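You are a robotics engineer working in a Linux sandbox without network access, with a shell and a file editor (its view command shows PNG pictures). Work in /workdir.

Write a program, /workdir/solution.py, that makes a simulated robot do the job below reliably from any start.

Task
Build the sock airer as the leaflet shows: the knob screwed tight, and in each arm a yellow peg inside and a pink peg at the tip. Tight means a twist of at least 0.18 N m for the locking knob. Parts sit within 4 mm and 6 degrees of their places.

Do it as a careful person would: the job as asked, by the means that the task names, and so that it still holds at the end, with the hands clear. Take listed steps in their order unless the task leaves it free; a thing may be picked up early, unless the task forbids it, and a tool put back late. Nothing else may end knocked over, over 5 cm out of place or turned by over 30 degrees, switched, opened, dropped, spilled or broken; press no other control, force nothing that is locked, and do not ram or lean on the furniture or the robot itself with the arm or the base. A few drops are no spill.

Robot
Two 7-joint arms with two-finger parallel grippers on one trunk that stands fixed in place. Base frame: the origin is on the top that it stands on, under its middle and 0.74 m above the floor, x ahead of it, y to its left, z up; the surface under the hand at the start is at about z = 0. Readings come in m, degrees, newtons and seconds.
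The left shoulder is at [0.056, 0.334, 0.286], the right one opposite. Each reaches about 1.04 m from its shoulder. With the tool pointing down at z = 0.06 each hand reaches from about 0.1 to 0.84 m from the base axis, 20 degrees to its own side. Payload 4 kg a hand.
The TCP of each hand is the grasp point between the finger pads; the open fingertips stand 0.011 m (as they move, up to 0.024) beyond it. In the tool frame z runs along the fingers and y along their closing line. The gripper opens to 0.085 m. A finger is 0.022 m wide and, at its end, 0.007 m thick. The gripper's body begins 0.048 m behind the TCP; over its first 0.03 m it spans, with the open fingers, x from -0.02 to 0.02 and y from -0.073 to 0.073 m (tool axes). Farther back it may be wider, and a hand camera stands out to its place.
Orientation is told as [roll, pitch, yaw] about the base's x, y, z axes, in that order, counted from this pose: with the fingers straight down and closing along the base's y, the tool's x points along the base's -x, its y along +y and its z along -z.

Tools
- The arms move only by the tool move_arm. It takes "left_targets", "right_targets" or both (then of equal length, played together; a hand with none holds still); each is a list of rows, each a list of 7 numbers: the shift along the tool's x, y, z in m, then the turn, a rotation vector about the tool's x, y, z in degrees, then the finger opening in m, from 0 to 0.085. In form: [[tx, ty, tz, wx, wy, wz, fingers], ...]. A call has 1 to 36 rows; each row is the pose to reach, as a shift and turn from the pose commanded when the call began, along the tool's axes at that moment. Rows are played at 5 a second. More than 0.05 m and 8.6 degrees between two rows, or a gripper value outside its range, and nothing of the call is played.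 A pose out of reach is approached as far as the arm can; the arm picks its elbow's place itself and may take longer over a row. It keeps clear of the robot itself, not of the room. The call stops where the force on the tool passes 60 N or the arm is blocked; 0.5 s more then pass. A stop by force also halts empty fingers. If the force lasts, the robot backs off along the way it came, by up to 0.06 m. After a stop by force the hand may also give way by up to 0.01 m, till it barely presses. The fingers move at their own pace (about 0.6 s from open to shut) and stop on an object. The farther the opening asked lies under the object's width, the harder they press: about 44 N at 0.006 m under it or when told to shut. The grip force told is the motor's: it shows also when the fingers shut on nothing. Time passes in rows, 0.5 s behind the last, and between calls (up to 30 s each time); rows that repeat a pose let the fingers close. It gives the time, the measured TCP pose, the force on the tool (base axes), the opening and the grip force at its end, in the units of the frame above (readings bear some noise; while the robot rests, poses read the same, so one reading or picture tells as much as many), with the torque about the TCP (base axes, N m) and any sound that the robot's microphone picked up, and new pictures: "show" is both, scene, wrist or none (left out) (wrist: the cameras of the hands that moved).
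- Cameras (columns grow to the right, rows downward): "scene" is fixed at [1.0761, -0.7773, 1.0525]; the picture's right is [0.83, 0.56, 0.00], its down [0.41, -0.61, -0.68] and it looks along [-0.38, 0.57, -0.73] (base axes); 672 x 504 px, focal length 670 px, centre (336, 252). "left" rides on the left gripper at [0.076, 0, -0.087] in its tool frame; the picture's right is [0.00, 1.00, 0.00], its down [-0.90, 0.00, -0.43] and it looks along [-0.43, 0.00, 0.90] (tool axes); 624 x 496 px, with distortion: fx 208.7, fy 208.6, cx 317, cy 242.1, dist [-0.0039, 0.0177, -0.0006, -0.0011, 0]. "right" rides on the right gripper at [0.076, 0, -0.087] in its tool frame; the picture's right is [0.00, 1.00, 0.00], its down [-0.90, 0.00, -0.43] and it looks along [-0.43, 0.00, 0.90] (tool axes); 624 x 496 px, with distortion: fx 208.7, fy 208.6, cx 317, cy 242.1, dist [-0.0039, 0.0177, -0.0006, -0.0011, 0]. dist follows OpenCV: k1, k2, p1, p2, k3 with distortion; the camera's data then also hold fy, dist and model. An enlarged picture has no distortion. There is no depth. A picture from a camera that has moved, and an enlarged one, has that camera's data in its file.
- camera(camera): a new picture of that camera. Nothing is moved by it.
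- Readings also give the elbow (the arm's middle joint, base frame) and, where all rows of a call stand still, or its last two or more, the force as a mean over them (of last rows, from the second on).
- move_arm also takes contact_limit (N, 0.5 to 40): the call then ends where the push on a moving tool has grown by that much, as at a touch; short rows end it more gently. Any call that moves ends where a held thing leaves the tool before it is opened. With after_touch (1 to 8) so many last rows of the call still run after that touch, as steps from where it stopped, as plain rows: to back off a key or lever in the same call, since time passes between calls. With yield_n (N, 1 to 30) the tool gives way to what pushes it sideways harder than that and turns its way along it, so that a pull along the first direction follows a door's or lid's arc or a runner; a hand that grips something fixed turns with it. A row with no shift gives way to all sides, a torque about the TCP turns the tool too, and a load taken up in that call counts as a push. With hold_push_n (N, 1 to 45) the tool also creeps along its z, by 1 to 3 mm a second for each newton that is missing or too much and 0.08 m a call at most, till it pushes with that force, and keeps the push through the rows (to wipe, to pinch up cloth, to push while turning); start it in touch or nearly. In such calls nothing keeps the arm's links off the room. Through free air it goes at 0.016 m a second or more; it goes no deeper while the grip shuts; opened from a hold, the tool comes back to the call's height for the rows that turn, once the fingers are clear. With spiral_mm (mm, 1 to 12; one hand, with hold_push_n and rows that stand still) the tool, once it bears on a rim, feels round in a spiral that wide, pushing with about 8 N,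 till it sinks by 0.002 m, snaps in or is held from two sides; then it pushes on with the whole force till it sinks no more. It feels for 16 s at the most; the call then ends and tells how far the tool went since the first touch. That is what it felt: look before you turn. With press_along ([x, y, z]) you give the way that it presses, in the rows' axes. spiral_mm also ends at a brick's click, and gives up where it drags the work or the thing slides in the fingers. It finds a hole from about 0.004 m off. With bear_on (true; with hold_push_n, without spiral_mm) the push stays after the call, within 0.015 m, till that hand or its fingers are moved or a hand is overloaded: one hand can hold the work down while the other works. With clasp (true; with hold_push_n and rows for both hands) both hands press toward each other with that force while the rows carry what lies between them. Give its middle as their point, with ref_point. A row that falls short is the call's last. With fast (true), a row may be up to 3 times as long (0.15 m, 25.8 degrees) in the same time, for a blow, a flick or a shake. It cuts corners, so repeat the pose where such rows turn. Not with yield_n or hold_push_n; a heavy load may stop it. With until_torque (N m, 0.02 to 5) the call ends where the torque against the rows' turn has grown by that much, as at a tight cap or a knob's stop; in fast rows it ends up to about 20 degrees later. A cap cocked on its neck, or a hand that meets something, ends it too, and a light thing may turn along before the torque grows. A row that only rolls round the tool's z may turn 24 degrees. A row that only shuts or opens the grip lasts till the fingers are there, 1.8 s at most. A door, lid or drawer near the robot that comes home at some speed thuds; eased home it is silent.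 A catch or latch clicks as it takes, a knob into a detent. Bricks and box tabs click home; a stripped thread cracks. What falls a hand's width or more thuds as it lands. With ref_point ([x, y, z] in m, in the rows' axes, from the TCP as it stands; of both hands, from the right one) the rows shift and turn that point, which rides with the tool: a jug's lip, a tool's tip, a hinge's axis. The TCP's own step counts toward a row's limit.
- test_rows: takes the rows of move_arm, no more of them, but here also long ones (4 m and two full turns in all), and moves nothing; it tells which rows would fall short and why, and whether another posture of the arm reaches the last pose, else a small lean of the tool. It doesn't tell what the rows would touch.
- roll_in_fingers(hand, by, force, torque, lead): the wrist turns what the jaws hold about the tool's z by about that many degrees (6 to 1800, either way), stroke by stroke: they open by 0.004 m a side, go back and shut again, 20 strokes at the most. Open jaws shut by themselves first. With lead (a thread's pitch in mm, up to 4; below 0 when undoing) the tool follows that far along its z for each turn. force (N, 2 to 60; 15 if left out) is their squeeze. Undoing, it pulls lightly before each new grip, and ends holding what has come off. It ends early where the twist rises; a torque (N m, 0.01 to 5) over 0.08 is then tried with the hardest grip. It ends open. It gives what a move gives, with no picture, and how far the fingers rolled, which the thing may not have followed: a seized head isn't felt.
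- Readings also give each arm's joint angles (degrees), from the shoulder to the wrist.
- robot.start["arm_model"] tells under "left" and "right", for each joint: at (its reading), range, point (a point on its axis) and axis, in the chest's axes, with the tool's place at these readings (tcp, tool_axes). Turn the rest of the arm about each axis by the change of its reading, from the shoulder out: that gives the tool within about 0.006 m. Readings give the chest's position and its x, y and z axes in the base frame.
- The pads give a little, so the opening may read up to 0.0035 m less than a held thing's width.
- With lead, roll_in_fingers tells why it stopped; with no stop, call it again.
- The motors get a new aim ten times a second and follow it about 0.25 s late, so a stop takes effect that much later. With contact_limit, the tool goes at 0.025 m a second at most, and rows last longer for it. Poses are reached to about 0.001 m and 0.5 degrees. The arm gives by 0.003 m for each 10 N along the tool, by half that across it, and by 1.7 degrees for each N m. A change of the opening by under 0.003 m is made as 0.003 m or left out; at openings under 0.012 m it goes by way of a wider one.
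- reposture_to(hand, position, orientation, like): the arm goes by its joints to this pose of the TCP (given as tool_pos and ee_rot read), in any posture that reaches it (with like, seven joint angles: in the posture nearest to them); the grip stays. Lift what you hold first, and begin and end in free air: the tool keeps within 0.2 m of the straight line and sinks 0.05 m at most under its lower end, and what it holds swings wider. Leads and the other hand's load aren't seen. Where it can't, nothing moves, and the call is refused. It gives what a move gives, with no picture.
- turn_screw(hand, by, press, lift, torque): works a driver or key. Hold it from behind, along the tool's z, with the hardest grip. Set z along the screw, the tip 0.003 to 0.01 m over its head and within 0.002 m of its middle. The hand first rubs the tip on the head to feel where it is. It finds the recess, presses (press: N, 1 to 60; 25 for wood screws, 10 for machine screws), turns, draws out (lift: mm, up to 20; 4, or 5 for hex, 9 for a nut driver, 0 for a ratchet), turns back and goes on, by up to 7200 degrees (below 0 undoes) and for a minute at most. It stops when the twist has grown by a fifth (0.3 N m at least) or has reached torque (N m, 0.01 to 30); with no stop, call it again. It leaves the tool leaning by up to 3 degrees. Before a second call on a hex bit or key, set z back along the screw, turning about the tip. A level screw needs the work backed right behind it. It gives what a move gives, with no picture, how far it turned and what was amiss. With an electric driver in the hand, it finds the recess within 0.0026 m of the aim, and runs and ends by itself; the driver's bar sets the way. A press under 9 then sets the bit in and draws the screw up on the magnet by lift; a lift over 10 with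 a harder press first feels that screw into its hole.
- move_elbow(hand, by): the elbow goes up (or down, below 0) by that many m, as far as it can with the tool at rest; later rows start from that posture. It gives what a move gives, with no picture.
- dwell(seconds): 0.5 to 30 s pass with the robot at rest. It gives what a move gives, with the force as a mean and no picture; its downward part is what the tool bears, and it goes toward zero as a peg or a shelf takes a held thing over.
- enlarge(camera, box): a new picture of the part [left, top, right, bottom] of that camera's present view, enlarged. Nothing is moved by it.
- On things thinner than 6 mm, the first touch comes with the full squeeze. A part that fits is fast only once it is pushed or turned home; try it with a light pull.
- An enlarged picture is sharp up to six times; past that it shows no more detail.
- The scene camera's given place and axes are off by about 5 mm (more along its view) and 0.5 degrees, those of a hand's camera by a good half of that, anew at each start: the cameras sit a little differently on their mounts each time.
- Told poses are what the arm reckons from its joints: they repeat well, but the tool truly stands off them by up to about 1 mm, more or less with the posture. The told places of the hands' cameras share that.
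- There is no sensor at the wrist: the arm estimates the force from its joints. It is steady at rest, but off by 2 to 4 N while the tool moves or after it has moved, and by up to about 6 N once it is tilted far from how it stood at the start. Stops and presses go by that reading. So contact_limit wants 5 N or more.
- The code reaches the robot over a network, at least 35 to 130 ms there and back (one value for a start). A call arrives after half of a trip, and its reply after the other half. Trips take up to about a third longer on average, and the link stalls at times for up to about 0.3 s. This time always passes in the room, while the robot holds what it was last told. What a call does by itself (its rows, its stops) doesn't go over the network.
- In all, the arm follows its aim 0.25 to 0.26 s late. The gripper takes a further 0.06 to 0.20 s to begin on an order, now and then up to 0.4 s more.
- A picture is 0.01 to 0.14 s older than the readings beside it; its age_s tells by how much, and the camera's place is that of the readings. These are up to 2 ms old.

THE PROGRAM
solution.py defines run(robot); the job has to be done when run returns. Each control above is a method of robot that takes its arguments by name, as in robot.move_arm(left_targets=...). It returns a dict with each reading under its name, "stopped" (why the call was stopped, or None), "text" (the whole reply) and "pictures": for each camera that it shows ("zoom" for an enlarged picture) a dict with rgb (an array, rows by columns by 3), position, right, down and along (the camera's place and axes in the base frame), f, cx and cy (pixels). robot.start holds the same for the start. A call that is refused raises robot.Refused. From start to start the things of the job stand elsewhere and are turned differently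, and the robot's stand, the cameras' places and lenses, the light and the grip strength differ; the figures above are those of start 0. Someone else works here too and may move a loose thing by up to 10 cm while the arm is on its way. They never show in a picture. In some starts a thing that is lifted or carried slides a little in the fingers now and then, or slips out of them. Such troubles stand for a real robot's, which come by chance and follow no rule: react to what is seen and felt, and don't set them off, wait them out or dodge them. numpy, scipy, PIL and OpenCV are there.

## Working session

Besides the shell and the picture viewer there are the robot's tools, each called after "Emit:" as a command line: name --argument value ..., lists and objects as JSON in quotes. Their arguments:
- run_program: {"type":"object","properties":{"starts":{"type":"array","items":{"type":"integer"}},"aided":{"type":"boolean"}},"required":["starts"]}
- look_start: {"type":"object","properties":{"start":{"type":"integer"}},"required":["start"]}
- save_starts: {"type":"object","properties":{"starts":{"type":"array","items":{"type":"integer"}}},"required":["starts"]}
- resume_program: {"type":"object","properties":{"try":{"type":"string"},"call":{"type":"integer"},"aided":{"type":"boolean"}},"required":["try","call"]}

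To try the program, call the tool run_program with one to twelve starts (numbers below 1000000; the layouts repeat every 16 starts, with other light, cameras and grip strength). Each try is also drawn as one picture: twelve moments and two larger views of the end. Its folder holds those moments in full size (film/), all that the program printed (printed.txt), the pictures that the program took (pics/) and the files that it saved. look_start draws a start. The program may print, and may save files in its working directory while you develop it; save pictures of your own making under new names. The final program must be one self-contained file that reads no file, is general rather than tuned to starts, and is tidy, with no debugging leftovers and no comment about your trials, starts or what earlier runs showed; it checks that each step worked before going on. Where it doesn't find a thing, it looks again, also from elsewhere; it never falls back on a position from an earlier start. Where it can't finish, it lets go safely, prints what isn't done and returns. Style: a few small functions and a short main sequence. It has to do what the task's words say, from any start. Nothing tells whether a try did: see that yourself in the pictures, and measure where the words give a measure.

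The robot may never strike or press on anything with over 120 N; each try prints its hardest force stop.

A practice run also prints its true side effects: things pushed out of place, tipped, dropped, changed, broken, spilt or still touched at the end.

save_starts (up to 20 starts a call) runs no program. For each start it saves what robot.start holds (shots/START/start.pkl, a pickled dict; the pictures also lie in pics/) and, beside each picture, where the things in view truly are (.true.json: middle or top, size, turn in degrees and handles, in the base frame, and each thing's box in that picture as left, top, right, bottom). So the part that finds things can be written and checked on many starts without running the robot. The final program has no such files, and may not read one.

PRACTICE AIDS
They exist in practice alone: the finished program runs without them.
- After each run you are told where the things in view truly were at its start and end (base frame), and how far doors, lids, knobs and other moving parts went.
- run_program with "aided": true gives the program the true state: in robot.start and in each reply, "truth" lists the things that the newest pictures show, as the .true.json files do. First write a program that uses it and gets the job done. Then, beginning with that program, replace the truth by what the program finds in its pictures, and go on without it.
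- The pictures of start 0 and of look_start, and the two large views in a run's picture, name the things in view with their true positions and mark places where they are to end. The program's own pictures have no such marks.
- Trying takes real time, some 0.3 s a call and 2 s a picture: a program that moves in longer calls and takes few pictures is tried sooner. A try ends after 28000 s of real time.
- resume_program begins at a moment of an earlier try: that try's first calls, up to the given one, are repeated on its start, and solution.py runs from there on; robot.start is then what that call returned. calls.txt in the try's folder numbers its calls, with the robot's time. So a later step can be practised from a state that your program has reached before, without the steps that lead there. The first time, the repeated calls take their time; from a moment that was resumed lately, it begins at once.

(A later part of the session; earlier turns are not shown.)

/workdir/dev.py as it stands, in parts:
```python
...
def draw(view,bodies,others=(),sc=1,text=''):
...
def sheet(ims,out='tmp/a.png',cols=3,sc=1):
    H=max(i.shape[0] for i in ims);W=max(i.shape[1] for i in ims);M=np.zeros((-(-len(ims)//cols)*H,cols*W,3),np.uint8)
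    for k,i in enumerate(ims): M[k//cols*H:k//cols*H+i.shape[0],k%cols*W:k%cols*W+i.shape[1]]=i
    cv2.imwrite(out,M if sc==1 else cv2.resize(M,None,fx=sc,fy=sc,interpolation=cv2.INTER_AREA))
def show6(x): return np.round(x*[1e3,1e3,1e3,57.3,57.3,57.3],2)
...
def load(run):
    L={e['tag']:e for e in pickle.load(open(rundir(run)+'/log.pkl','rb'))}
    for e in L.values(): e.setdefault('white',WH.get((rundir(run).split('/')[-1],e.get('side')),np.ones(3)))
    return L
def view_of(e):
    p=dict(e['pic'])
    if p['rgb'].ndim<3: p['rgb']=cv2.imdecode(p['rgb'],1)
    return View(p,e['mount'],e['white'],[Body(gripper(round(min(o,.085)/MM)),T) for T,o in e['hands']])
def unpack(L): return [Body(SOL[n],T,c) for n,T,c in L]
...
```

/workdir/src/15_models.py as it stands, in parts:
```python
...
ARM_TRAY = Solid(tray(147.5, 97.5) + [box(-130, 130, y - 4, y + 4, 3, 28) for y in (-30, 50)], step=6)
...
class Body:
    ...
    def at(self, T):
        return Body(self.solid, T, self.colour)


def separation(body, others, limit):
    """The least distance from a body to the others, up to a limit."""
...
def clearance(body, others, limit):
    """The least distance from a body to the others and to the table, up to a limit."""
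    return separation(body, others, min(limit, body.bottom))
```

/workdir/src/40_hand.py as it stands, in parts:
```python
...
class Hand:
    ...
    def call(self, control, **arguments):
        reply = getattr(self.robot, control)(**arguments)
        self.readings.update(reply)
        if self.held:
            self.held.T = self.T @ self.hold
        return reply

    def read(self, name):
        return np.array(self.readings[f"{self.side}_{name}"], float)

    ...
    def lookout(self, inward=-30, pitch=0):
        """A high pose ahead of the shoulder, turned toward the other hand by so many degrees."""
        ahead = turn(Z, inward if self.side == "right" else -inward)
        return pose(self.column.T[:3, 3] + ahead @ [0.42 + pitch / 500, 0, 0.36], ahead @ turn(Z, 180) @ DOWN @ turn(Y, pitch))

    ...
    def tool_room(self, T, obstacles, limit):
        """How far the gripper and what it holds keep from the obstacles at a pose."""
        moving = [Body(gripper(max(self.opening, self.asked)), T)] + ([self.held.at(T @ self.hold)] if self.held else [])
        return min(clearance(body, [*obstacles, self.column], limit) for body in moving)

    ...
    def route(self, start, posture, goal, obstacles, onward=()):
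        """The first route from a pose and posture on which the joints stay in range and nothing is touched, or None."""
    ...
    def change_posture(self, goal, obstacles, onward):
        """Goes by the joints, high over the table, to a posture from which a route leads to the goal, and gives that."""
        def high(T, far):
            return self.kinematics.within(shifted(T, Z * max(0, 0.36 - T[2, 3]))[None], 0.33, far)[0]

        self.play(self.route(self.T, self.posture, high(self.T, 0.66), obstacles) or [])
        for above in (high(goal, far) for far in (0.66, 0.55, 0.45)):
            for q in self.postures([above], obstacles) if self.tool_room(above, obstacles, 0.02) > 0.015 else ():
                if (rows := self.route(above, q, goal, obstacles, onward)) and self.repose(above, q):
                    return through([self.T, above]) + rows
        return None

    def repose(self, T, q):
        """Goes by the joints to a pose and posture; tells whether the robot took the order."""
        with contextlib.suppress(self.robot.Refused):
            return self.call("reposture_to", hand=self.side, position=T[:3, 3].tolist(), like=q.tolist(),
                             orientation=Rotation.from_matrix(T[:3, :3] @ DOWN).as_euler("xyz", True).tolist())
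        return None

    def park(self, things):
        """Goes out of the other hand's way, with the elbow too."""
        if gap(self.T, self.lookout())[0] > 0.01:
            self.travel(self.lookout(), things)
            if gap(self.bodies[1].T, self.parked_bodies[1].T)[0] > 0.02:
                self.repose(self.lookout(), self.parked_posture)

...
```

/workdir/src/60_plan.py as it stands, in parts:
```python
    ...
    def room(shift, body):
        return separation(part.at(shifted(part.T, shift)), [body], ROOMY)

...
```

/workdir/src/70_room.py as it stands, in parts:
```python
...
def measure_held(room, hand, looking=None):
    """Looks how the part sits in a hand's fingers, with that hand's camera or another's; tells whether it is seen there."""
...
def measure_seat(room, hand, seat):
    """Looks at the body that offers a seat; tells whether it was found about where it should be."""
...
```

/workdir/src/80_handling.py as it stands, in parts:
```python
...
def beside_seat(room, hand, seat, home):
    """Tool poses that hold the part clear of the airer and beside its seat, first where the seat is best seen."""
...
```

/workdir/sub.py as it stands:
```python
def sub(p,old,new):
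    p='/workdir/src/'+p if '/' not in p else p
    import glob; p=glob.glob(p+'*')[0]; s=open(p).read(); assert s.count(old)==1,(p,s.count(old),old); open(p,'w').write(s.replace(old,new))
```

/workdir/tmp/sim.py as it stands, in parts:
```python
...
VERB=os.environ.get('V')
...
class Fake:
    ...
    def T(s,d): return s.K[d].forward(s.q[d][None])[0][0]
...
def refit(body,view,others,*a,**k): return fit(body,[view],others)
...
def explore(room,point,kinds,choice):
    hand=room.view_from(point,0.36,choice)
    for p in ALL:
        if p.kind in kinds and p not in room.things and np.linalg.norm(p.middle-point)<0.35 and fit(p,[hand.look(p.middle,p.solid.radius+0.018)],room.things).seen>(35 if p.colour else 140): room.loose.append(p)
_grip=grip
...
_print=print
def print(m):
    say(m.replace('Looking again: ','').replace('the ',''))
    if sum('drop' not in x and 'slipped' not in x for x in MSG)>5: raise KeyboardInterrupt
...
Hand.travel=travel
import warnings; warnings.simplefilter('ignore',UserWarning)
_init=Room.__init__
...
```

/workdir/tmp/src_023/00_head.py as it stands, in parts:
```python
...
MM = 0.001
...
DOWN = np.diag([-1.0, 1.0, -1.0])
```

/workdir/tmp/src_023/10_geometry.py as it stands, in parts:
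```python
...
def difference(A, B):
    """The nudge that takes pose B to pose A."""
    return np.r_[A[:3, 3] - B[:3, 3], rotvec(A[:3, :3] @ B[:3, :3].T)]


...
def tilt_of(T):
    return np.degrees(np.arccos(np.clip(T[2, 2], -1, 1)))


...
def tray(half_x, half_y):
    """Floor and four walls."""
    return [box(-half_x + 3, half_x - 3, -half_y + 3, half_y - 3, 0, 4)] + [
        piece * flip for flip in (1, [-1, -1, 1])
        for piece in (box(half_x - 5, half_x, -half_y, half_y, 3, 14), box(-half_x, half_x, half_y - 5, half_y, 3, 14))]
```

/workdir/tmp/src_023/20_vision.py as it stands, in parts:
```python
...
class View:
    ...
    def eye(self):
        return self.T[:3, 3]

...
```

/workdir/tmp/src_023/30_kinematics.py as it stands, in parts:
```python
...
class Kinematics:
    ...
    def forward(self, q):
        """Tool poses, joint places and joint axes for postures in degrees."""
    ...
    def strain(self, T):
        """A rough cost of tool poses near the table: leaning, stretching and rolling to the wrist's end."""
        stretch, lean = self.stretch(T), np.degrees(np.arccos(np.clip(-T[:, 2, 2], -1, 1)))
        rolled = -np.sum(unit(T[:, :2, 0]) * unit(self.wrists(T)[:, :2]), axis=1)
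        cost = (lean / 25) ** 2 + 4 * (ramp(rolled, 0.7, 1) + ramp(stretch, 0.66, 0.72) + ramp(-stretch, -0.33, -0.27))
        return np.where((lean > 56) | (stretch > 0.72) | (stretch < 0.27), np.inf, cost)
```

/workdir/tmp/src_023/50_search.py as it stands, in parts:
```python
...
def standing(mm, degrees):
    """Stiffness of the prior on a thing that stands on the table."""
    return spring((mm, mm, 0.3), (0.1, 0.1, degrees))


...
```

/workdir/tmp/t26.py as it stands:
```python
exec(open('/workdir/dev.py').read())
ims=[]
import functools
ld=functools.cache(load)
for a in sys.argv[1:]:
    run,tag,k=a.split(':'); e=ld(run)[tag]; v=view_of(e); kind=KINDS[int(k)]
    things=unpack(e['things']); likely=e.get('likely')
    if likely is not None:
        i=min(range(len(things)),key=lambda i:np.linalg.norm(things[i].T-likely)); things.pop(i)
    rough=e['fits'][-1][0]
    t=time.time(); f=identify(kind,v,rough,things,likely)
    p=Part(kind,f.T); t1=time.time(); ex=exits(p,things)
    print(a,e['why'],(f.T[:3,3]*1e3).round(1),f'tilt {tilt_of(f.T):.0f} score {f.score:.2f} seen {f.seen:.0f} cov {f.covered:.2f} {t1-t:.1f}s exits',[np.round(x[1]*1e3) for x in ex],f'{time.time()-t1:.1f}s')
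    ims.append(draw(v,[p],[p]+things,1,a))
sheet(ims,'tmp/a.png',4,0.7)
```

View /workdir/tmp/a.png

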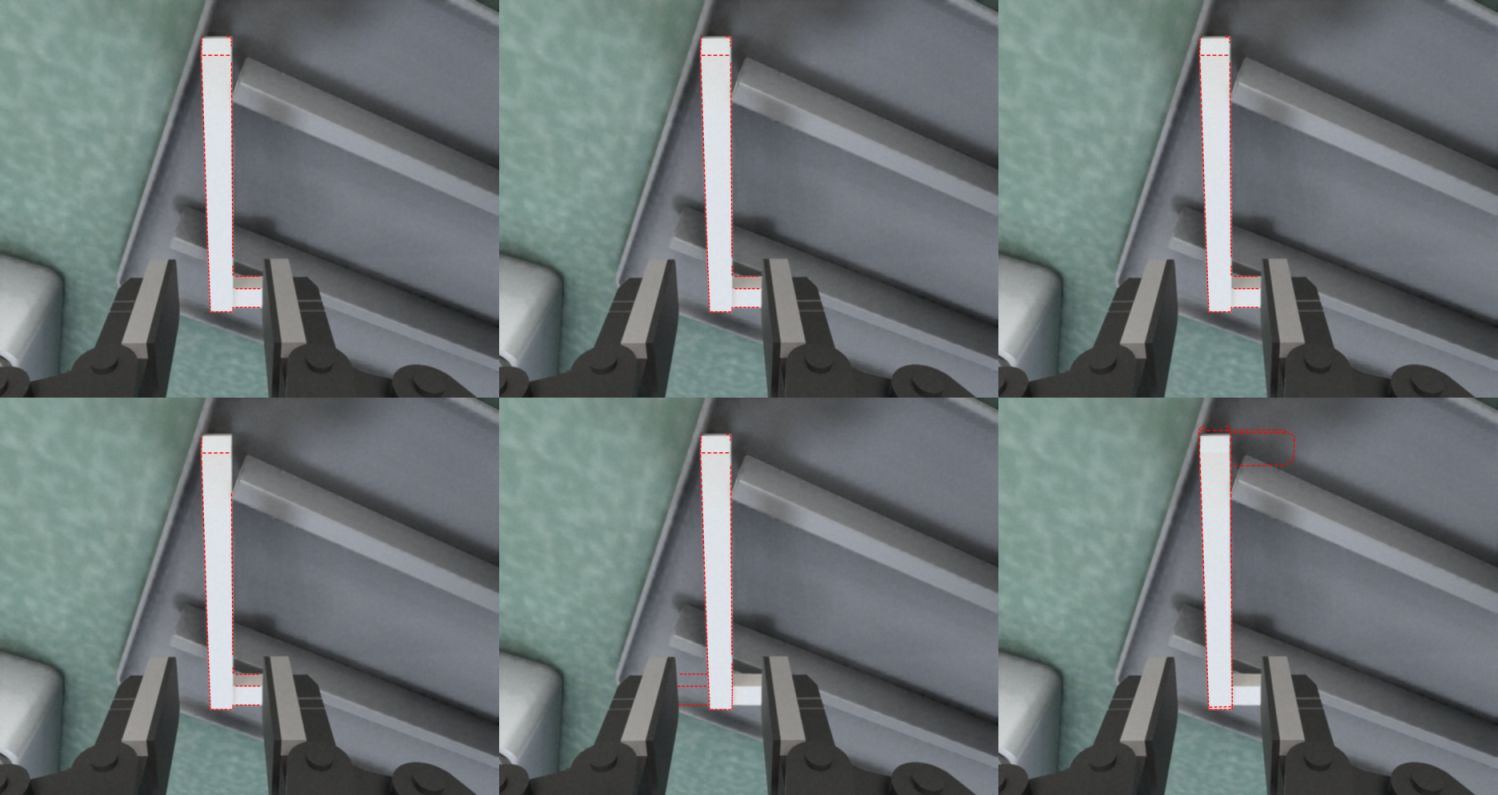

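```bash
cd /workdir && cat > tmp/t31.py <<'E'
exec(open('/workdir/dev.py').read())
ims=[]
for run,tag in [('023_start77','v105'),('023_start77','v130'),('023_start72','v100'),('020_start62','v311'),('020_start62','v115'),('023_start67','v38')]:
    e=load(run)[tag]; v=view_of(e); things=unpack(e['things']); tray=[b for b in things if b.solid is ARM_TRAY][0]
    f=refit(tray,v,[b for b in things if b is not tray],standing(5,2),8); print(show6(difference(f.T,tray.T)),f.score)
    ims.append(draw(v,[tray],things))
sheet(ims,cols=3,sc=1)
E
python3 tmp/t31.py
```

```text
[-1.36 -0.33 -0.13  0.05  0.    0.14] 0.7402355638108982
[ 0.59 -0.53 -0.54 -0.03 -0.07 -0.02] 0.6731857995221139
[ 0.28  0.8  -0.53  0.06  0.07 -0.19] 0.5629131683904267
[ 0.76  0.66 -0.7  -0.03  0.09 -0.06] 0.5246701598049944
[-4.14 -2.64  0.62  0.09 -0.   -0.39] 0.5134842499793348
[ 0.87  0.65  0.45  0.1  -0.05 -0.07] 0.631651944734436
```

View /workdir/tmp/a.png

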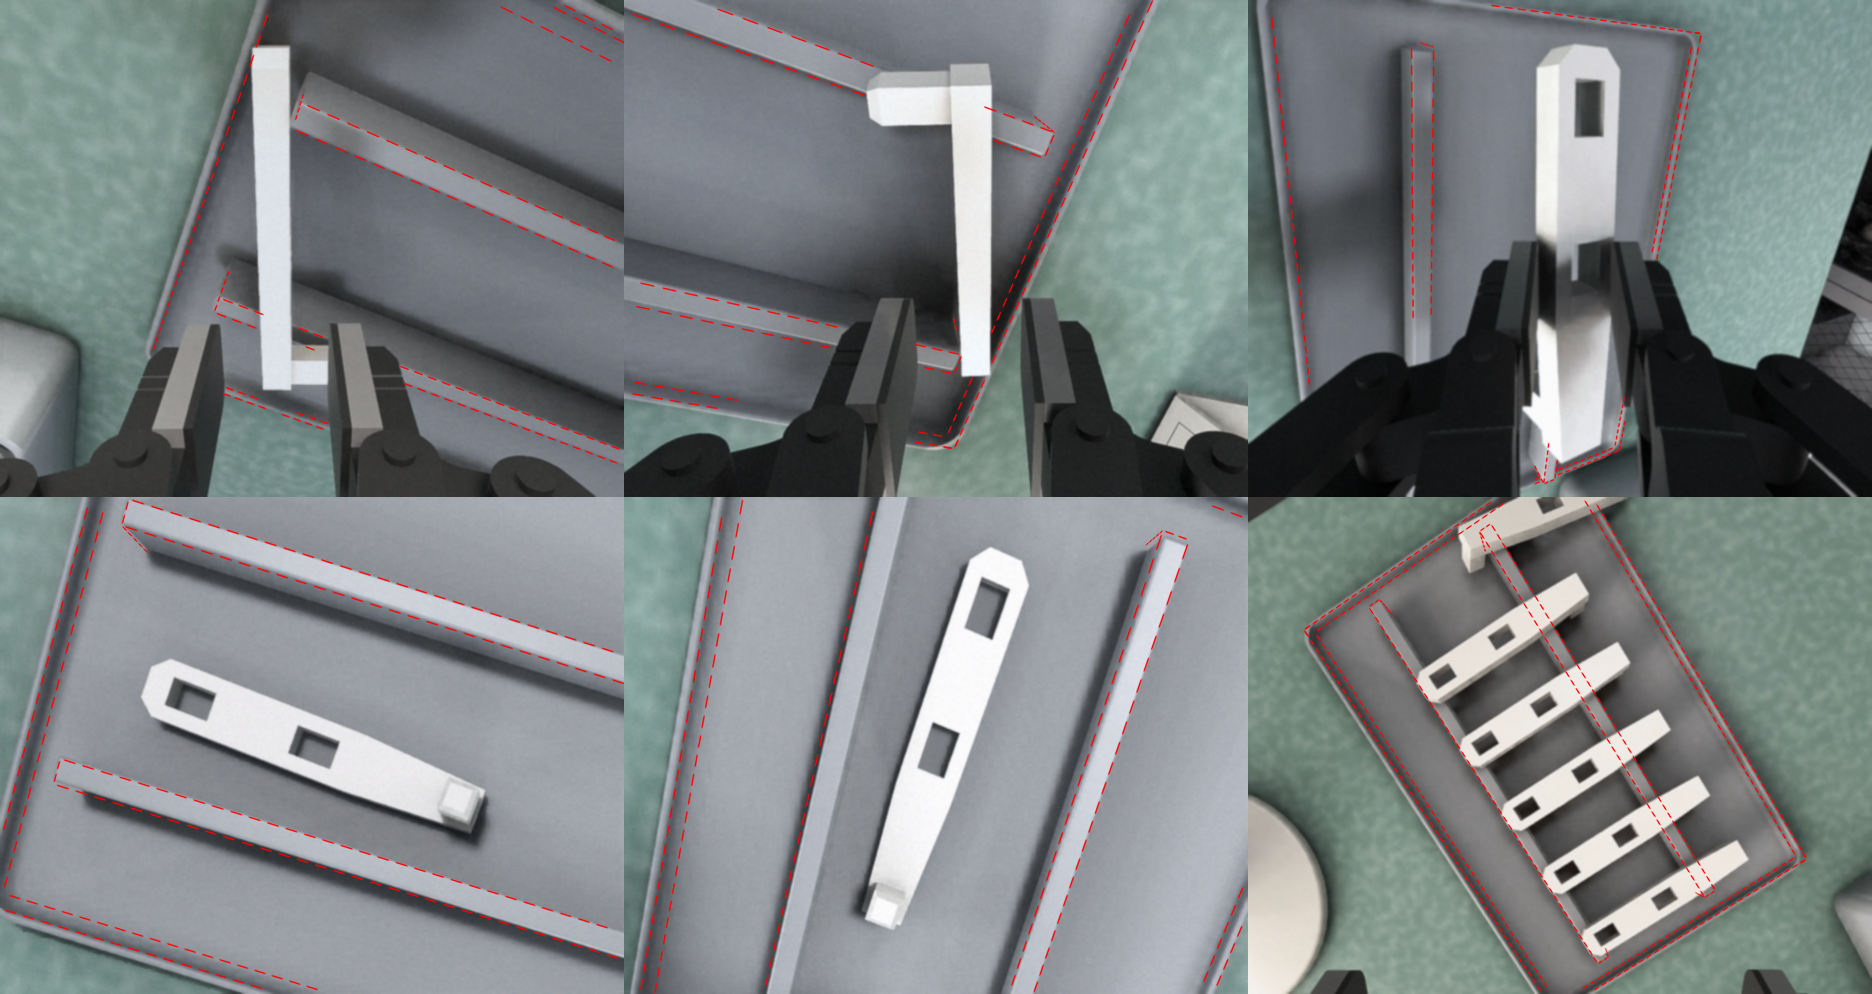

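```bash
cd /workdir && python3 - <<'E'
from sub import sub
sub('50','''        return [found for found in fits if clearance(part.at(found.T), others, 0) > -0.004
''','''        return [found for found in fits if clearance(part.at(found.T), others, 0) > (-0.006 if found.weakest > 0.75 else -0.004)
''')
sub('60','''        return all(all(room(shift, body) > min(resting, 0) - 0.5 * MM for shift in sliding)
                   and all(room(shift, body) > min(max(resting, raised), margin) - 0.5 * MM for shift in rising)
                   for body, resting, raised in near)

    slotted = -0.0025 if tilt_of(part.T) < 8 else -np.inf
    near = [(body, room(0 * Z, body), room(Z * 0.004, body)) for body in others if slotted < separation(part, [body], 0.07) < 0.07]
''','''        return all(keeps(body, sliding, min(resting, 0)) and keeps(body, rising, min(max(resting, raised), margin))
                   for body, resting, raised in near)

    near = [(body, room(0 * Z, body), room(Z * 0.004, body)) for body in others if separation(part, [body], 0.07) < 0.07]
''')
sub('60','''    def free(lift, aside, margin):''','''    def keeps(body, shifts, distance):
        return all(room(shift, body) > min(distance, 1.3 * distance) - 0.5 * MM for shift in shifts)

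    def free(lift, aside, margin):''')
E
python3 tmp/t26.py 023_start77:v105:1 023_start72:v152:3 020_start52:v135:3; sleep 420; cat tmp/o1.txt | cut -c1-700
```

```text
023_start77:v105:1 measure_loose<pick_up [ 590.4 -269.8   38.6] tilt 82 score 0.96 seen 247 cov 1.00 0.2s exits [array([0., 0., 0.])] 0.0s
023_start72:v152:3 measure_loose<pick_up [280.5 242.6  37.8] tilt 0 score 0.77 seen 74 cov 1.00 0.3s exits [array([0., 0., 0.])] 0.0s
020_start52:v135:3 measure_loose<pick_up [423.9 255.   10.4] tilt 92 score 0.77 seen 84 cov 1.00 1.6s exits [array([-11.,  11.,   2.]), array([-16.,   0.,   2.]), array([-11., -11.,   2.]), array([-11.,  11.,  11.])] 0.0s
32 1 426s/43s reposes 5 The airer is built. {}
33 1 450s/31s reposes 8 drop pink peg [362.  27.   9.] t82 | The airer is built. {}
34 1 405s/54s reposes 4 drop yellow peg [597. -47.  19.] t86 | there is no room to grip yellow peg. | there is no room to grip yellow peg. | there is no room to grip yellow peg. | there is no room to grip yellow peg. | there is no room to grip yellow peg. | there is no room to grip yellow peg. {}
36 1 465s/41s reposes 4 drop pink peg [ 418. -152.   24.] t180 | The airer is built. {}
39 1 526s/50s reposes 11 drop pink peg [274. -45.   9.] t82 | there is no room to grip pink peg. | there is no room to grip pink peg. | there is no room to grip pink peg. | there is no room to grip pink peg. | there is no room to grip pink peg. | there is no room to grip pink peg. {}
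40 1 354s/27s reposes 3 The airer is built. {}
41 1 389s/28s reposes 7 The airer is built. {}
42 1 508s/36s reposes 9 drop hub [ 494. -148.   28.] t0 | drop yellow peg [573. 305.  47.] t82 | The airer is built. {'withdraw<take_stock:GRIP/HUB': -9}
43 1 439s/34s reposes 8 The airer is built. {}
44 1 481s/39s reposes 6 drop pink peg [589. 365.   5.] t86 | The airer is built. {'repose<change_posture:GRIP/HUB': -4, 'repose<change_posture:ARM/ARM': -5, 'withdraw<take_stock:GRIP/PEG': -3}
45 1 652s/44s reposes 10 drop arm [400.  85.   6.] t11 | arm and its seat are not seen as they should be. | arm and its seat are not seen as they should be. | arm and its seat are not seen as they should be. | drop arm [ 483. -264.   44.] t180 | drop arm [ 478. -315.   16.] t180 | drop arm [ 480. -300.    6.] t11 | drop arm [ 479. -303.   10.] t90 | drop arm [ 469. -276.   16.] t180 | drop arm [ 474. -304.   10.] t90 | drop arm [ 514. -318.    6.] t11 | drop arm [ 478. -302.   16.] t180 | drop arm [ 483. -299.   16.] t0 | drop arm [ 476. -297.   19.] t11 | drop arm [ 480. -311.   10.] t90 | drop arm [ 464. -330.    6.] t11 | drop arm [ 478. -303.    6.] t11 | drop arm [ 481. -301.   21.] t90
46 1 423s/27s reposes 6 The airer is built. {}
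```

```bash
cd /workdir && python3 - <<'E'
from sub import sub
sub('40','''                if (rows := self.route(above, q, goal, obstacles, onward)) and self.repose(above, q):
''','''                if (rows := self.route(above, q, goal, obstacles, onward)) and self.repose(above, q, obstacles):
''')
sub('40','''    def repose(self, T, q):
        """Goes by the joints to a pose and posture; tells whether the robot took the order."""
        with contextlib.suppress(self.robot.Refused):
            return self.call("reposture_to", hand=self.side, position=T[:3, 3].tolist(), like=q.tolist(),
                             orientation=Rotation.from_matrix(T[:3, :3] @ DOWN).as_euler("xyz", True).tolist())
        return None
''','''    def repose(self, T, q, obstacles):
        """Goes by the joints to a pose and posture, if that way is clear; tells whether it did."""
        way = np.linspace(self.posture, q, 12)[1:]
        if all(self.tool_room(P, obstacles, 0.02) > 0.015 for P in self.kinematics.forward(way)[0]):
            with contextlib.suppress(self.robot.Refused):
                return self.call("reposture_to", hand=self.side, position=T[:3, 3].tolist(), like=q.tolist(),
                                 orientation=Rotation.from_matrix(T[:3, :3] @ DOWN).as_euler("xyz", True).tolist())
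        return None
''')
sub('40','''                self.repose(self.lookout(), self.parked_posture)''','''                self.repose(self.lookout(), self.parked_posture, [thing for thing in things if thing is not self.held])''')
sub('30','''(lean > 56)''','''(lean > 80)''')
s=open('tmp/sim.py').read()
s=s.replace("else 140): room.loose.append(p)","else 140): room.loose.append(p); p.mishaps=0")
s=s.replace("import warnings;","""_ss=sight_seat
def sight_seat(room,hand,plan,attempt):
    try: _ss(room,hand,plan,attempt)
    except Slipped: raise
    except Trouble:
        if VERB: _print('candidates',len(list(beside_seat(room,hand,plan.seat,plan.seat.T@plan.spin))),'hold',show6(difference(hand.hold,np.eye(4))),measure_held(room,hand),measure_seat(room,hand,plan.seat),hand.side,hand.T)
        raise
import warnings;""")
open('tmp/sim.py','w').write(s)
E
(V=1 timeout 550 python3 tmp/sim.py 0.03 1 34 39 44 > tmp/o1.txt 2>&1 &) ; V=1 timeout 550 python3 tmp/sim.py 0.03 1 45 > tmp/o2.txt 2>&1; sleep 200; cat tmp/o1.txt tmp/o2.txt | cut -c1-250 | head -60
```

```text
210 part slipped out of fingers.
210 drop yellow peg [597. -47.  19.] t86
445 The airer is built.
34 1 445s/50s reposes 5 drop yellow peg [597. -47.  19.] t86 | The airer is built. {}
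360 part slipped out of fingers.
360 drop pink peg [274. -45.   9.] t82
426 there is no room to grip pink peg.
446 there is no room to grip pink peg.
465 there is no room to grip pink peg.
485 there is no room to grip pink peg.
506 there is no room to grip pink peg.
526 there is no room to grip pink peg.
39 1 526s/62s reposes 11 drop pink peg [274. -45.   9.] t82 | there is no room to grip pink peg. | there is no room to grip pink peg. | there is no room to grip pink peg. | there is no room to grip pink peg. | there is no room to grip pink peg. | the
pass_over
q [  58.   59.  -28.   60.   58.   69. -100.] from [ 433. -250.  120.] to [511.  18. 275.] [ 0.   -0.71 -0.71] tool room [12.0, 12.0] postures [array([  36.,   30.,   37.,   96.,  -67.,   74., -154.]), array([  12.,   27.,    0.,   95.,  -53.,   60.,
27 margin 36.0 at 2 [ 58.  53. -31.  50.  54.  81. -90.] jump 11.0 room -4.4 at 0 ('GRIP', 'ARM')
30 margin 26.0 at 4 [ 60.  50. -32.  40.  53.  91. -82.] jump 10.0 room -4.9 at 0 ('GRIP', 'ARM')
35 margin 18.0 at 6 [ 58.  40. -33.  40.  51.  99. -77.] jump 9.0 room -4.6 at 0 ('GRIP', 'ARM')
24 margin 41.0 at 18 [-16.  47. -80. 104.  64.  38.  55.] jump 12.0 room -4.9 at 5 ('GRIP', 'ARM')
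28 margin 36.0 at 3 [ 62.  51. -31.  55.  54.  81. -96.] jump 12.0 room -4.4 at 0 ('FOREARM', 'ARM')
31 margin 25.0 at 5 [ 64.  49. -31.  41.  53.  92. -86.] jump 11.0 room -11.3 at 5 ('FOREARM', 'UPPER_ARM')
36 margin 16.0 at 7 [ 63.  40. -33.  40.  51. 101. -81.] jump 9.0 room -4.4 at 0 ('FOREARM', 'ARM')
27 margin 38.0 at 2 [ 61.  52. -31.  57.  55.  79. -98.] jump 12.0 room -4.4 at 0 ('FOREARM', 'ARM')
139 left hand found no way to its goal.
298 part slipped out of fingers.
301 drop yellow peg [536. 149.  47.] t82
483 The airer is built.
44 1 483s/49s reposes 6 (drop-in pass_over) | left hand found no way to its goal. | drop yellow peg [536. 149.  47.] t82 | The airer is built. {'withdraw<take_stock:ARM/ARM': -5, 'withdraw<take_stock:GRIP/PEG': -3}
68 part slipped out of fingers.
68 drop arm [400.  85.   6.] t11
candidates 16 hold [-36.77   0.   -11.32 166.31   0.    68.89] True False right [[-0.66  0.34 -0.66  0.33]
 [ 0.24  0.94  0.24  0.01]
 [ 0.71 -0.   -0.71  0.22]
 [ 0.    0.    0.    1.  ]]
191 arm and its seat are not seen as they should be.
candidates 16 hold [-36.77   0.   -11.32 166.31   0.    68.89] True False right [[-0.66  0.34 -0.66  0.33]
 [ 0.24  0.94  0.24  0.01]
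 [ 0.71 -0.   -0.71  0.22]
 [ 0.    0.    0.    1.  ]]
225 arm and its seat are not seen as they should be.
candidates 16 hold [-36.77   0.   -11.32 166.31   0.    68.89] True False right [[-0.66  0.34 -0.66  0.33]
 [ 0.24  0.94  0.24  0.01]
 [ 0.71 -0.   -0.71  0.22]
 [ 0.    0.    0.    1.  ]]
256 arm and its seat are not seen as they should be.
289 drop arm [ 471. -254.   44.] t180
deliver
q [-20.  15.  13.  80.  -3.  86.   3.] from [424. 540. 360.] to [500.  78. 381.] [-0. -1. -0.] tool room [12.0, 12.0] postures [array([ -8.,  36.,   0., 105., -84.,  95., -38.]), array([-28.,  41., -31., 105., -75.,  77., -42.]), array([-41.,  50., -
14 margin 0.0 at 6 [-12.  33.  11.  67. -35. 117. -42.] jump 9.0 room 12.0 at 0 ('FOREARM', 'ARM')
14 margin 0.0 at 6 [-12.  33.  11.  67. -35. 117. -42.] jump 9.0 room 12.0 at 0 ('FOREARM', 'ARM')
17 margin -8.0 at 7 [-13.  31.  13.  56. -31. 125. -41.] jump 8.0 room 12.0 at 0 ('FOREARM', 'ARM')
14 margin 0.0 at 6 [-12.  33.  11.  67. -35. 117. -42.] jump 9.0 room 12.0 at 0 ('FOREARM', 'ARM')
14 margin 0.0 at 6 [-12.  33.  11.  67. -35. 117. -42.] jump 9.0 room 12.0 at 0 ('FOREARM', 'ARM')
14 margin 0.0 at 6 [-12.  33.  11.  67. -35. 117. -42.] jump 9.0 room 12.0 at 0 ('FOREARM', 'ARM')
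17 margin -8.0 at 7 [-13.  31.  13.  56. -31. 125. -41.] jump 8.0 room 12.0 at 0 ('FOREARM', 'ARM')
14 margin 0.0 at 6 [-12.  33.  11.  67. -35. 117. -42.] jump 9.0 room 12.0 at 0 ('FOREARM', 'ARM')
307 left hand found no way to its goal.
653 The airer is built.
45 1 653s/69s reposes 19 drop arm [400.  85.   6.] t11 | arm and its seat are not seen as they should be. | arm and its seat are not seen as they should be. | arm and its seat are not seen as they should be. | drop arm [ 471. -254.   44.] t180 | (dro
```

```bash
cd /workdir && ls && wc -l src/* && cat src/00_head* src/10_geometry* src/15_models*
```

```text
__pycache__
build.py
dev.py
exp
mkstate.py
mont.py
pics
runs
shots
showlog.py
sl.py
solution.py
src
start0
sub.py
tmp
tr.sh
    23 src/00_head.py
   195 src/10_geometry.py
    85 src/15_models.py
   292 src/20_vision.py
    94 src/30_kinematics.py
   238 src/40_hand.py
    93 src/45_parts.py
   192 src/50_search.py
   212 src/60_plan.py
   328 src/70_room.py
   283 src/80_handling.py
    73 src/90_main.py
  2108 total
"""Builds the sock airer: hub, six arms, locking knob, six yellow and six pink pegs.

Every thing is a solid model that is fitted to the edges in the hand cameras' pictures. A part is
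gripped where there is room, passed to the other hand if it lies the wrong way up, measured against
its seat in one picture, pushed home and looked at again. Poses are 4 x 4 matrices in the base frame,
in metres; the models' dimensions are in millimetres.
"""
import contextlib
import itertools
from collections import namedtuple
from functools import cached_property, lru_cache

import cv2
import numpy as np
from scipy import ndimage
from scipy.spatial import ConvexHull
from scipy.spatial.transform import Rotation

MM = 0.001
X, Y, Z = np.eye(3)
DOWN = np.diag([-1.0, 1.0, -1.0])


# ---------------------------------------------------------------- rigid motions

def turn(axis, degrees):
    """Rotation matrix about an axis."""
    return cv2.Rodrigues(unit(axis) * np.radians(degrees))[0]


def rotvec(R):
    return Rotation.from_matrix(R).as_rotvec()


def unit(v):
    v = np.asarray(v, float)
    return v / np.maximum(np.linalg.norm(v, axis=-1, keepdims=True), 1e-12)


def pose(position=(0, 0, 0), R=np.eye(3)):
    T = np.eye(4)
    T[:3, :3], T[:3, 3] = R, position
    return T


def upright(position, yaw=0.0):
    return pose(position, turn(Z, yaw))


def levelled(T, z):
    """The pose set upright at a height."""
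    return upright((*T[:2, 3], z), yaw_of(T))


def pointing(position, z):
    """Some pose whose z axis has the given direction."""
    z = unit(z)
    y = unit(np.cross(z, X if abs(z[0]) < 0.9 else Y))
    return pose(position, np.c_[np.cross(y, z), y, z])


def inverse(T):
    return pose(-T[:3, :3].T @ T[:3, 3], T[:3, :3].T)


def apply(T, points):
    return np.asarray(points) @ T[:3, :3].T + T[:3, 3]


def shifted(T, by):
    """The pose moved by a vector of the base frame."""
    return pose(T[:3, 3] + by, T[:3, :3])


def swung(T, point, axis, degrees):
    """The pose turned about an axis through a point."""
    return pose(point, turn(axis, degrees)) @ shifted(T, -point)


def nudged(T, x):
    """The pose shifted by x[:3] and turned about its own origin by x[3:], in base axes."""
    return pose(T[:3, 3] + x[:3], cv2.Rodrigues(np.array(x[3:], float))[0] @ T[:3, :3])


def difference(A, B):
    """The nudge that takes pose B to pose A."""
    return np.r_[A[:3, 3] - B[:3, 3], rotvec(A[:3, :3] @ B[:3, :3].T)]


def gap(A, B):
    """Distance in metres and angle in degrees between two poses."""
    x = difference(A, B)
    return np.linalg.norm(x[:3]), np.degrees(np.linalg.norm(x[3:]))


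def yaw_of(T):
    return np.degrees(np.arctan2(T[1, 0], T[0, 0]))


def tilt_of(T):
    return np.degrees(np.arccos(np.clip(T[2, 2], -1, 1)))


# ---------------------------------------------------------------- solids

Edges = namedtuple("Edges", "points along n1 n2 sharp")


class Solid:
    """A union of convex pieces, each given by its corners in mm.

    Rims are the outlines of holes in flat faces, counter-clockwise as seen from outside.
    """

    def __init__(self, pieces, rims=(), step=2.0):
        self.hulls = [ConvexHull(np.asarray(piece) * MM) for piece in pieces]
        self.rims, self.step = [np.asarray(rim) * MM for rim in rims], step * MM
        planes = [np.unique(hull.equations.round(6), axis=0) for hull in self.hulls]
        self.planes = np.vstack(planes)
        self.first_plane = np.cumsum([0] + [len(p) for p in planes[:-1]])
        self.corners = np.vstack([hull.points[hull.vertices] for hull in self.hulls])
        self.middle, self.half = (self.corners.min(axis=0) + self.corners.max(axis=0)) / 2, np.ptp(self.corners, axis=0) / 2
        self.radius = np.linalg.norm(self.corners - self.middle, axis=1).max()

    def distance(self, points):
        """Signed distance of points from the solid; outside it is a lower bound."""
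        height = points @ self.planes[:, :3].T + self.planes[:, 3]
        return np.maximum.reduceat(height, self.first_plane, axis=1).min(axis=1)

    def nearest(self, points, limit):
        """The least distance of the points from the solid, up to a limit."""
        points = points[np.all(np.abs(points - self.middle) < self.half + max(limit, 0), axis=1)]
        return min(limit, self.distance(points).min()) if len(points) else limit

    def hides(self, points, eye, margin=0.0):
        """Whether the solid, grown by a margin, lies between each point and the eye, not counting the eye's own housing."""
        height = points @ self.planes[:, :3].T + self.planes[:, 3] - margin
        slope = (eye - points) @ self.planes[:, :3].T
        slope[np.abs(slope) < 1e-12] = 1e-12
        crossing = -height / slope
        enter = np.maximum.reduceat(np.where(slope < 0, crossing, 0.0), self.first_plane, axis=1)
        leave = np.minimum.reduceat(np.where(slope > 0, crossing, 1.0), self.first_plane, axis=1)
        housing = 1 - 0.025 / np.linalg.norm(eye - points, axis=1, keepdims=True)
        return np.any(np.minimum(leave, housing) > np.maximum(enter, 0.0), axis=1)

    def _sample(self, lines):
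        rows = []
        for a, b, n1, n2 in lines:
            count = int(np.ceil(np.linalg.norm(b - a) / self.step))
            rows += [np.r_[a + (b - a) * (k + 0.5) / count, (b - a) / count, n1, n2] for k in range(count)]
        return np.array(rows).reshape(-1, 4, 3)

    @cached_property
    def edges(self):
        """Points along the outer edges, each with its stretch of edge and the two faces' normals."""
        lines = []
        for hull in self.hulls:
            normals = hull.equations[:, :3]
            for i, k in np.ndindex(hull.neighbors.shape):
                j = hull.neighbors[i, k]
                if i < j and normals[i] @ normals[j] < 0.99999:
                    lines.append((*hull.points[np.delete(hull.simplices[i], k)], normals[i], normals[j]))
        rows = self._sample(lines)
        points, _, n1, n2 = rows.transpose(1, 0, 2)
        free = np.minimum(self.distance(points + MM * (0.2 * n1 - 0.05 * n2)),
                          self.distance(points + MM * (0.2 * n2 - 0.05 * n1))) > 0
        sharp = np.sum(n1 * n2, axis=1)[free] < np.cos(np.radians(35))
        rims = self._sample((a, b, *[unit(np.cross(rim[1] - rim[0], rim[2] - rim[1]))] * 2)
                            for rim in self.rims for a, b in zip(rim, np.roll(rim, -1, axis=0)))
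        return Edges(*np.vstack([rows[free], rims]).transpose(1, 0, 2), np.r_[sharp, np.ones(len(rims), bool)])

    @cached_property
    def skin(self):
        """Corners and edge points, thinned out: they stand for the solid in tests for room."""
        points = np.vstack([self.corners, self.edges.points])
        return points[np.sort(np.unique(np.round(points / self.step), axis=0, return_index=True)[1])]


def rect(x0, x1, half_y, z):
    return np.array([[x0, -half_y, z], [x1, -half_y, z], [x1, half_y, z], [x0, half_y, z]], float)


def box(x0, x1, y0, y1, z0, z1):
    return np.array([[x, y, z] for x in (x0, x1) for y in (y0, y1) for z in (z0, z1)], float)


def loft(*sections):
    """Corners of a stack of rectangles (x0, x1, half_y, z)."""
    return np.vstack([rect(*section) for section in sections])


def lathe(*profile, sides=24):
    """Corners of a stack of regular polygons (radius, z); a hexagon's radius goes to its flats."""
    angle = (np.arange(sides) + 0.5) * 2 * np.pi / sides
    scale = 1 / np.cos(np.pi / 6) if sides == 6 else 1.0
    return np.vstack([np.c_[scale * r * np.cos(angle), scale * r * np.sin(angle), np.full(sides, z)]
                      for r, z in profile])


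def rounded(corners, radius):
    """Corners of a box with rounded edges."""
    octant = [[np.cos(a) * np.cos(e), np.sin(a) * np.cos(e), np.sin(e)]
              for e in np.radians([0, 30, 60]) for a in np.radians([0, 30, 60, 90])] + [Z]
    outward = np.sign(corners - corners.mean(axis=0))
    return np.vstack([c + radius * s * (np.array(octant) - 1) for c, s in zip(corners, outward)])


def sixfold(corners):
    return [corners @ turn(Z, 60 * k).T for k in range(6)]


def tray(half_x, half_y):
    """Floor and four walls."""
    return [box(-half_x + 3, half_x - 3, -half_y + 3, half_y - 3, 0, 4)] + [
        piece * flip for flip in (1, [-1, -1, 1])
        for piece in (box(half_x - 5, half_x, -half_y, half_y, 3, 14), box(-half_x, half_x, half_y - 5, half_y, 3, 14))]


# ---------------------------------------------------------------- the things

COLLAR_TOP, STUD_TOP, HUB_HEIGHT, BAR_HEIGHT, SOCKET_RADIUS = 104.6, 154.4, 26.0, 10.0, 22.75
INNER_HOLE, OUTER_HOLE = 49.9, 91.8
SLOTS = [(x, y) for x in (-5, 40, 85) for y in (-66, -22, 22, 66)]
HOLDER_TOP = 38.0

STAND_PIECES = [lathe((78, 0), (79.4, 0.8), (80, 2.4), (80, 8.4), (79.4, 9.8), (78, 10.4), (9, 16.4), sides=48),
                lathe((9, 12), (9, 102)), lathe((15, 100.6), (15, COLLAR_TOP)),
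                lathe((7.5, 104.4), (7.5, 127.8), (5.5, 130.4), sides=6), lathe((4, 129), (4, 152.4), (3, STUD_TOP))]
STAND, HEXAGON, STUD = Solid(STAND_PIECES), Solid(STAND_PIECES[3:4], step=1), Solid(STAND_PIECES[4:], step=1)
HUB = Solid([lathe((15.25, 0), (15.25, HUB_HEIGHT), sides=6)] + sixfold(box(12, 30.75, -8, 8, 0, HUB_HEIGHT)),
            [lathe((7.8, HUB_HEIGHT), sides=6), lathe((7.8, 0), sides=6)[::-1]]
            + sixfold(rect(SOCKET_RADIUS - 6.5, SOCKET_RADIUS + 6.5, 6.5, HUB_HEIGHT)))
ARM = Solid([[[x, side * y, z] for x, y in ((-6, 7), (36, 9.5), (101.8, 9.5), (106.8, 5))
              for side in (-1, 1) for z in (0, BAR_HEIGHT)],
             loft((-5, 5, 5, 1), (-5, 5, 5, -18), (-3.55, 3.55, 3.55, -21))],
            [rect(x - 7.1, x + 7.1, 4.6, z)[::way] for x in (INNER_HOLE, OUTER_HOLE)
             for z, way in ((BAR_HEIGHT, 1), (0, -1))])
KNOB = Solid([lathe((27, 0), (27, 4), sides=48), lathe((16.5, 1), (16.5, 22), (12, 26), sides=32)])
PEG = Solid([rounded(box(-10.5, 10.5, -6, 6, 0, 15), 2),
             loft((-6.5, 6.5, 4, 1), (-6.5, 6.5, 4, -24), (-3.55, 3.55, 2.75, -33))], step=1.5)
PEG_TRAY = Solid(tray(137.5, 112.5) + [box(-26, 106, -90, 90, 30, HOLDER_TOP)]
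                 + [box(-26, 106, y - 2, y + 2, 3, 31) for y in (-88, 88)],
                 [rect(x - 4.6, x + 4.6, 7.1, HOLDER_TOP) + [0, y, 0] for x, y in SLOTS], step=6)
ARM_TRAY = Solid(tray(147.5, 97.5) + [box(-130, 130, y - 4, y + 4, 3, 28) for y in (-30, 50)], step=6)
LEAFLET = Solid([loft((-195, 2, 210, 0), (-160, -150, 210, 265))], step=10)
COLUMN = Solid([lathe((52, -40), (52, 326), sides=10)], step=20)
UPPER_ARM = Solid([lathe((66, -40), (66, 200), sides=10), lathe((66, 150), (92, 250), (92, 461), sides=10)], step=20)
FOREARM = Solid([lathe((60, -40), (60, 354), sides=10)], step=20)


def fingertip(opening):
    """How far the fingertips stand beyond the TCP, in mm, at an opening in mm."""
    return 24 - 57.15 + np.sqrt(57.15 ** 2 - (opening / 2 - 5.85) ** 2)


@lru_cache(maxsize=None)
def gripper(opening):
    """The hand in its tool frame at an opening in whole mm: fingers, palm, cameras and wrist."""
    tip, y = fingertip(opening), opening / 2
    finger = [box(-11, 11, y, y + 6.5, tip - 37.5, tip),
              np.vstack([box(-7.5, 7.5, y + 6, y + 11, tip - 38, tip - 6), box(-7.5, 7.5, y + 6, y + 13.5, tip - 38, tip - 11)]),
              np.vstack([box(-14, 14, y, y + 16, tip - 38, tip - 36), box(-14, 14, y, y + 31, tip - 52, tip - 46)]),
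              np.vstack([box(-14, 14, y + 18, y + 31, tip - 52, tip - 48), box(-14, 14, 45, 68, -95, -70)]),
              np.vstack([box(-18, 18, y, y + 14, tip - 48, tip - 44), box(-20, 20, 6, 20, -88, -70)])]
    body = [loft((-18, 18, 18, -49), (-20, 20, 42, -80), (-20, 20, 42, -100)),
            lathe((34, -98), (40, -108), (40, -290), sides=10), box(-53, -28, -15, 15, -120, -83),
            box(36, 82, -46, 46, -160, -136), loft((72, 97, 13, -104), (36, 75, 13, -128), (84, 88, 13, -92))]
    return Solid(finger + [piece * [1, -1, 1] for piece in finger] + body, step=5)


class Body:
    """A thing in the room: its solid, its pose and, where it has a telling one, its colour."""

    def __init__(self, solid, T, colour=None):
        self.solid, self.T, self.colour = solid, T, colour

    @property
    def middle(self):
        return apply(self.T, self.solid.middle)

    @property
    def bottom(self):
        return apply(self.T, self.solid.corners)[:, 2].min()

    def at(self, T):
        return Body(self.solid, T, self.colour)


def separation(body, others, limit):
    """The least distance from a body to the others, up to a limit."""
    least, local = limit, inverse(body.T)
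    for other in others:
        D = local @ other.T
        outside = np.maximum(np.abs(apply(D, other.solid.middle) - body.solid.middle) - body.solid.half, 0)
        if np.linalg.norm(outside) < other.solid.radius + limit:
            least = body.solid.nearest(apply(D, other.solid.skin), least)
            least = other.solid.nearest(apply(inverse(D), body.solid.skin), least)
    return least


def clearance(body, others, limit):
    """The least distance from a body to the others and to the table, up to a limit."""
    return separation(body, others, min(limit, body.bottom))
```

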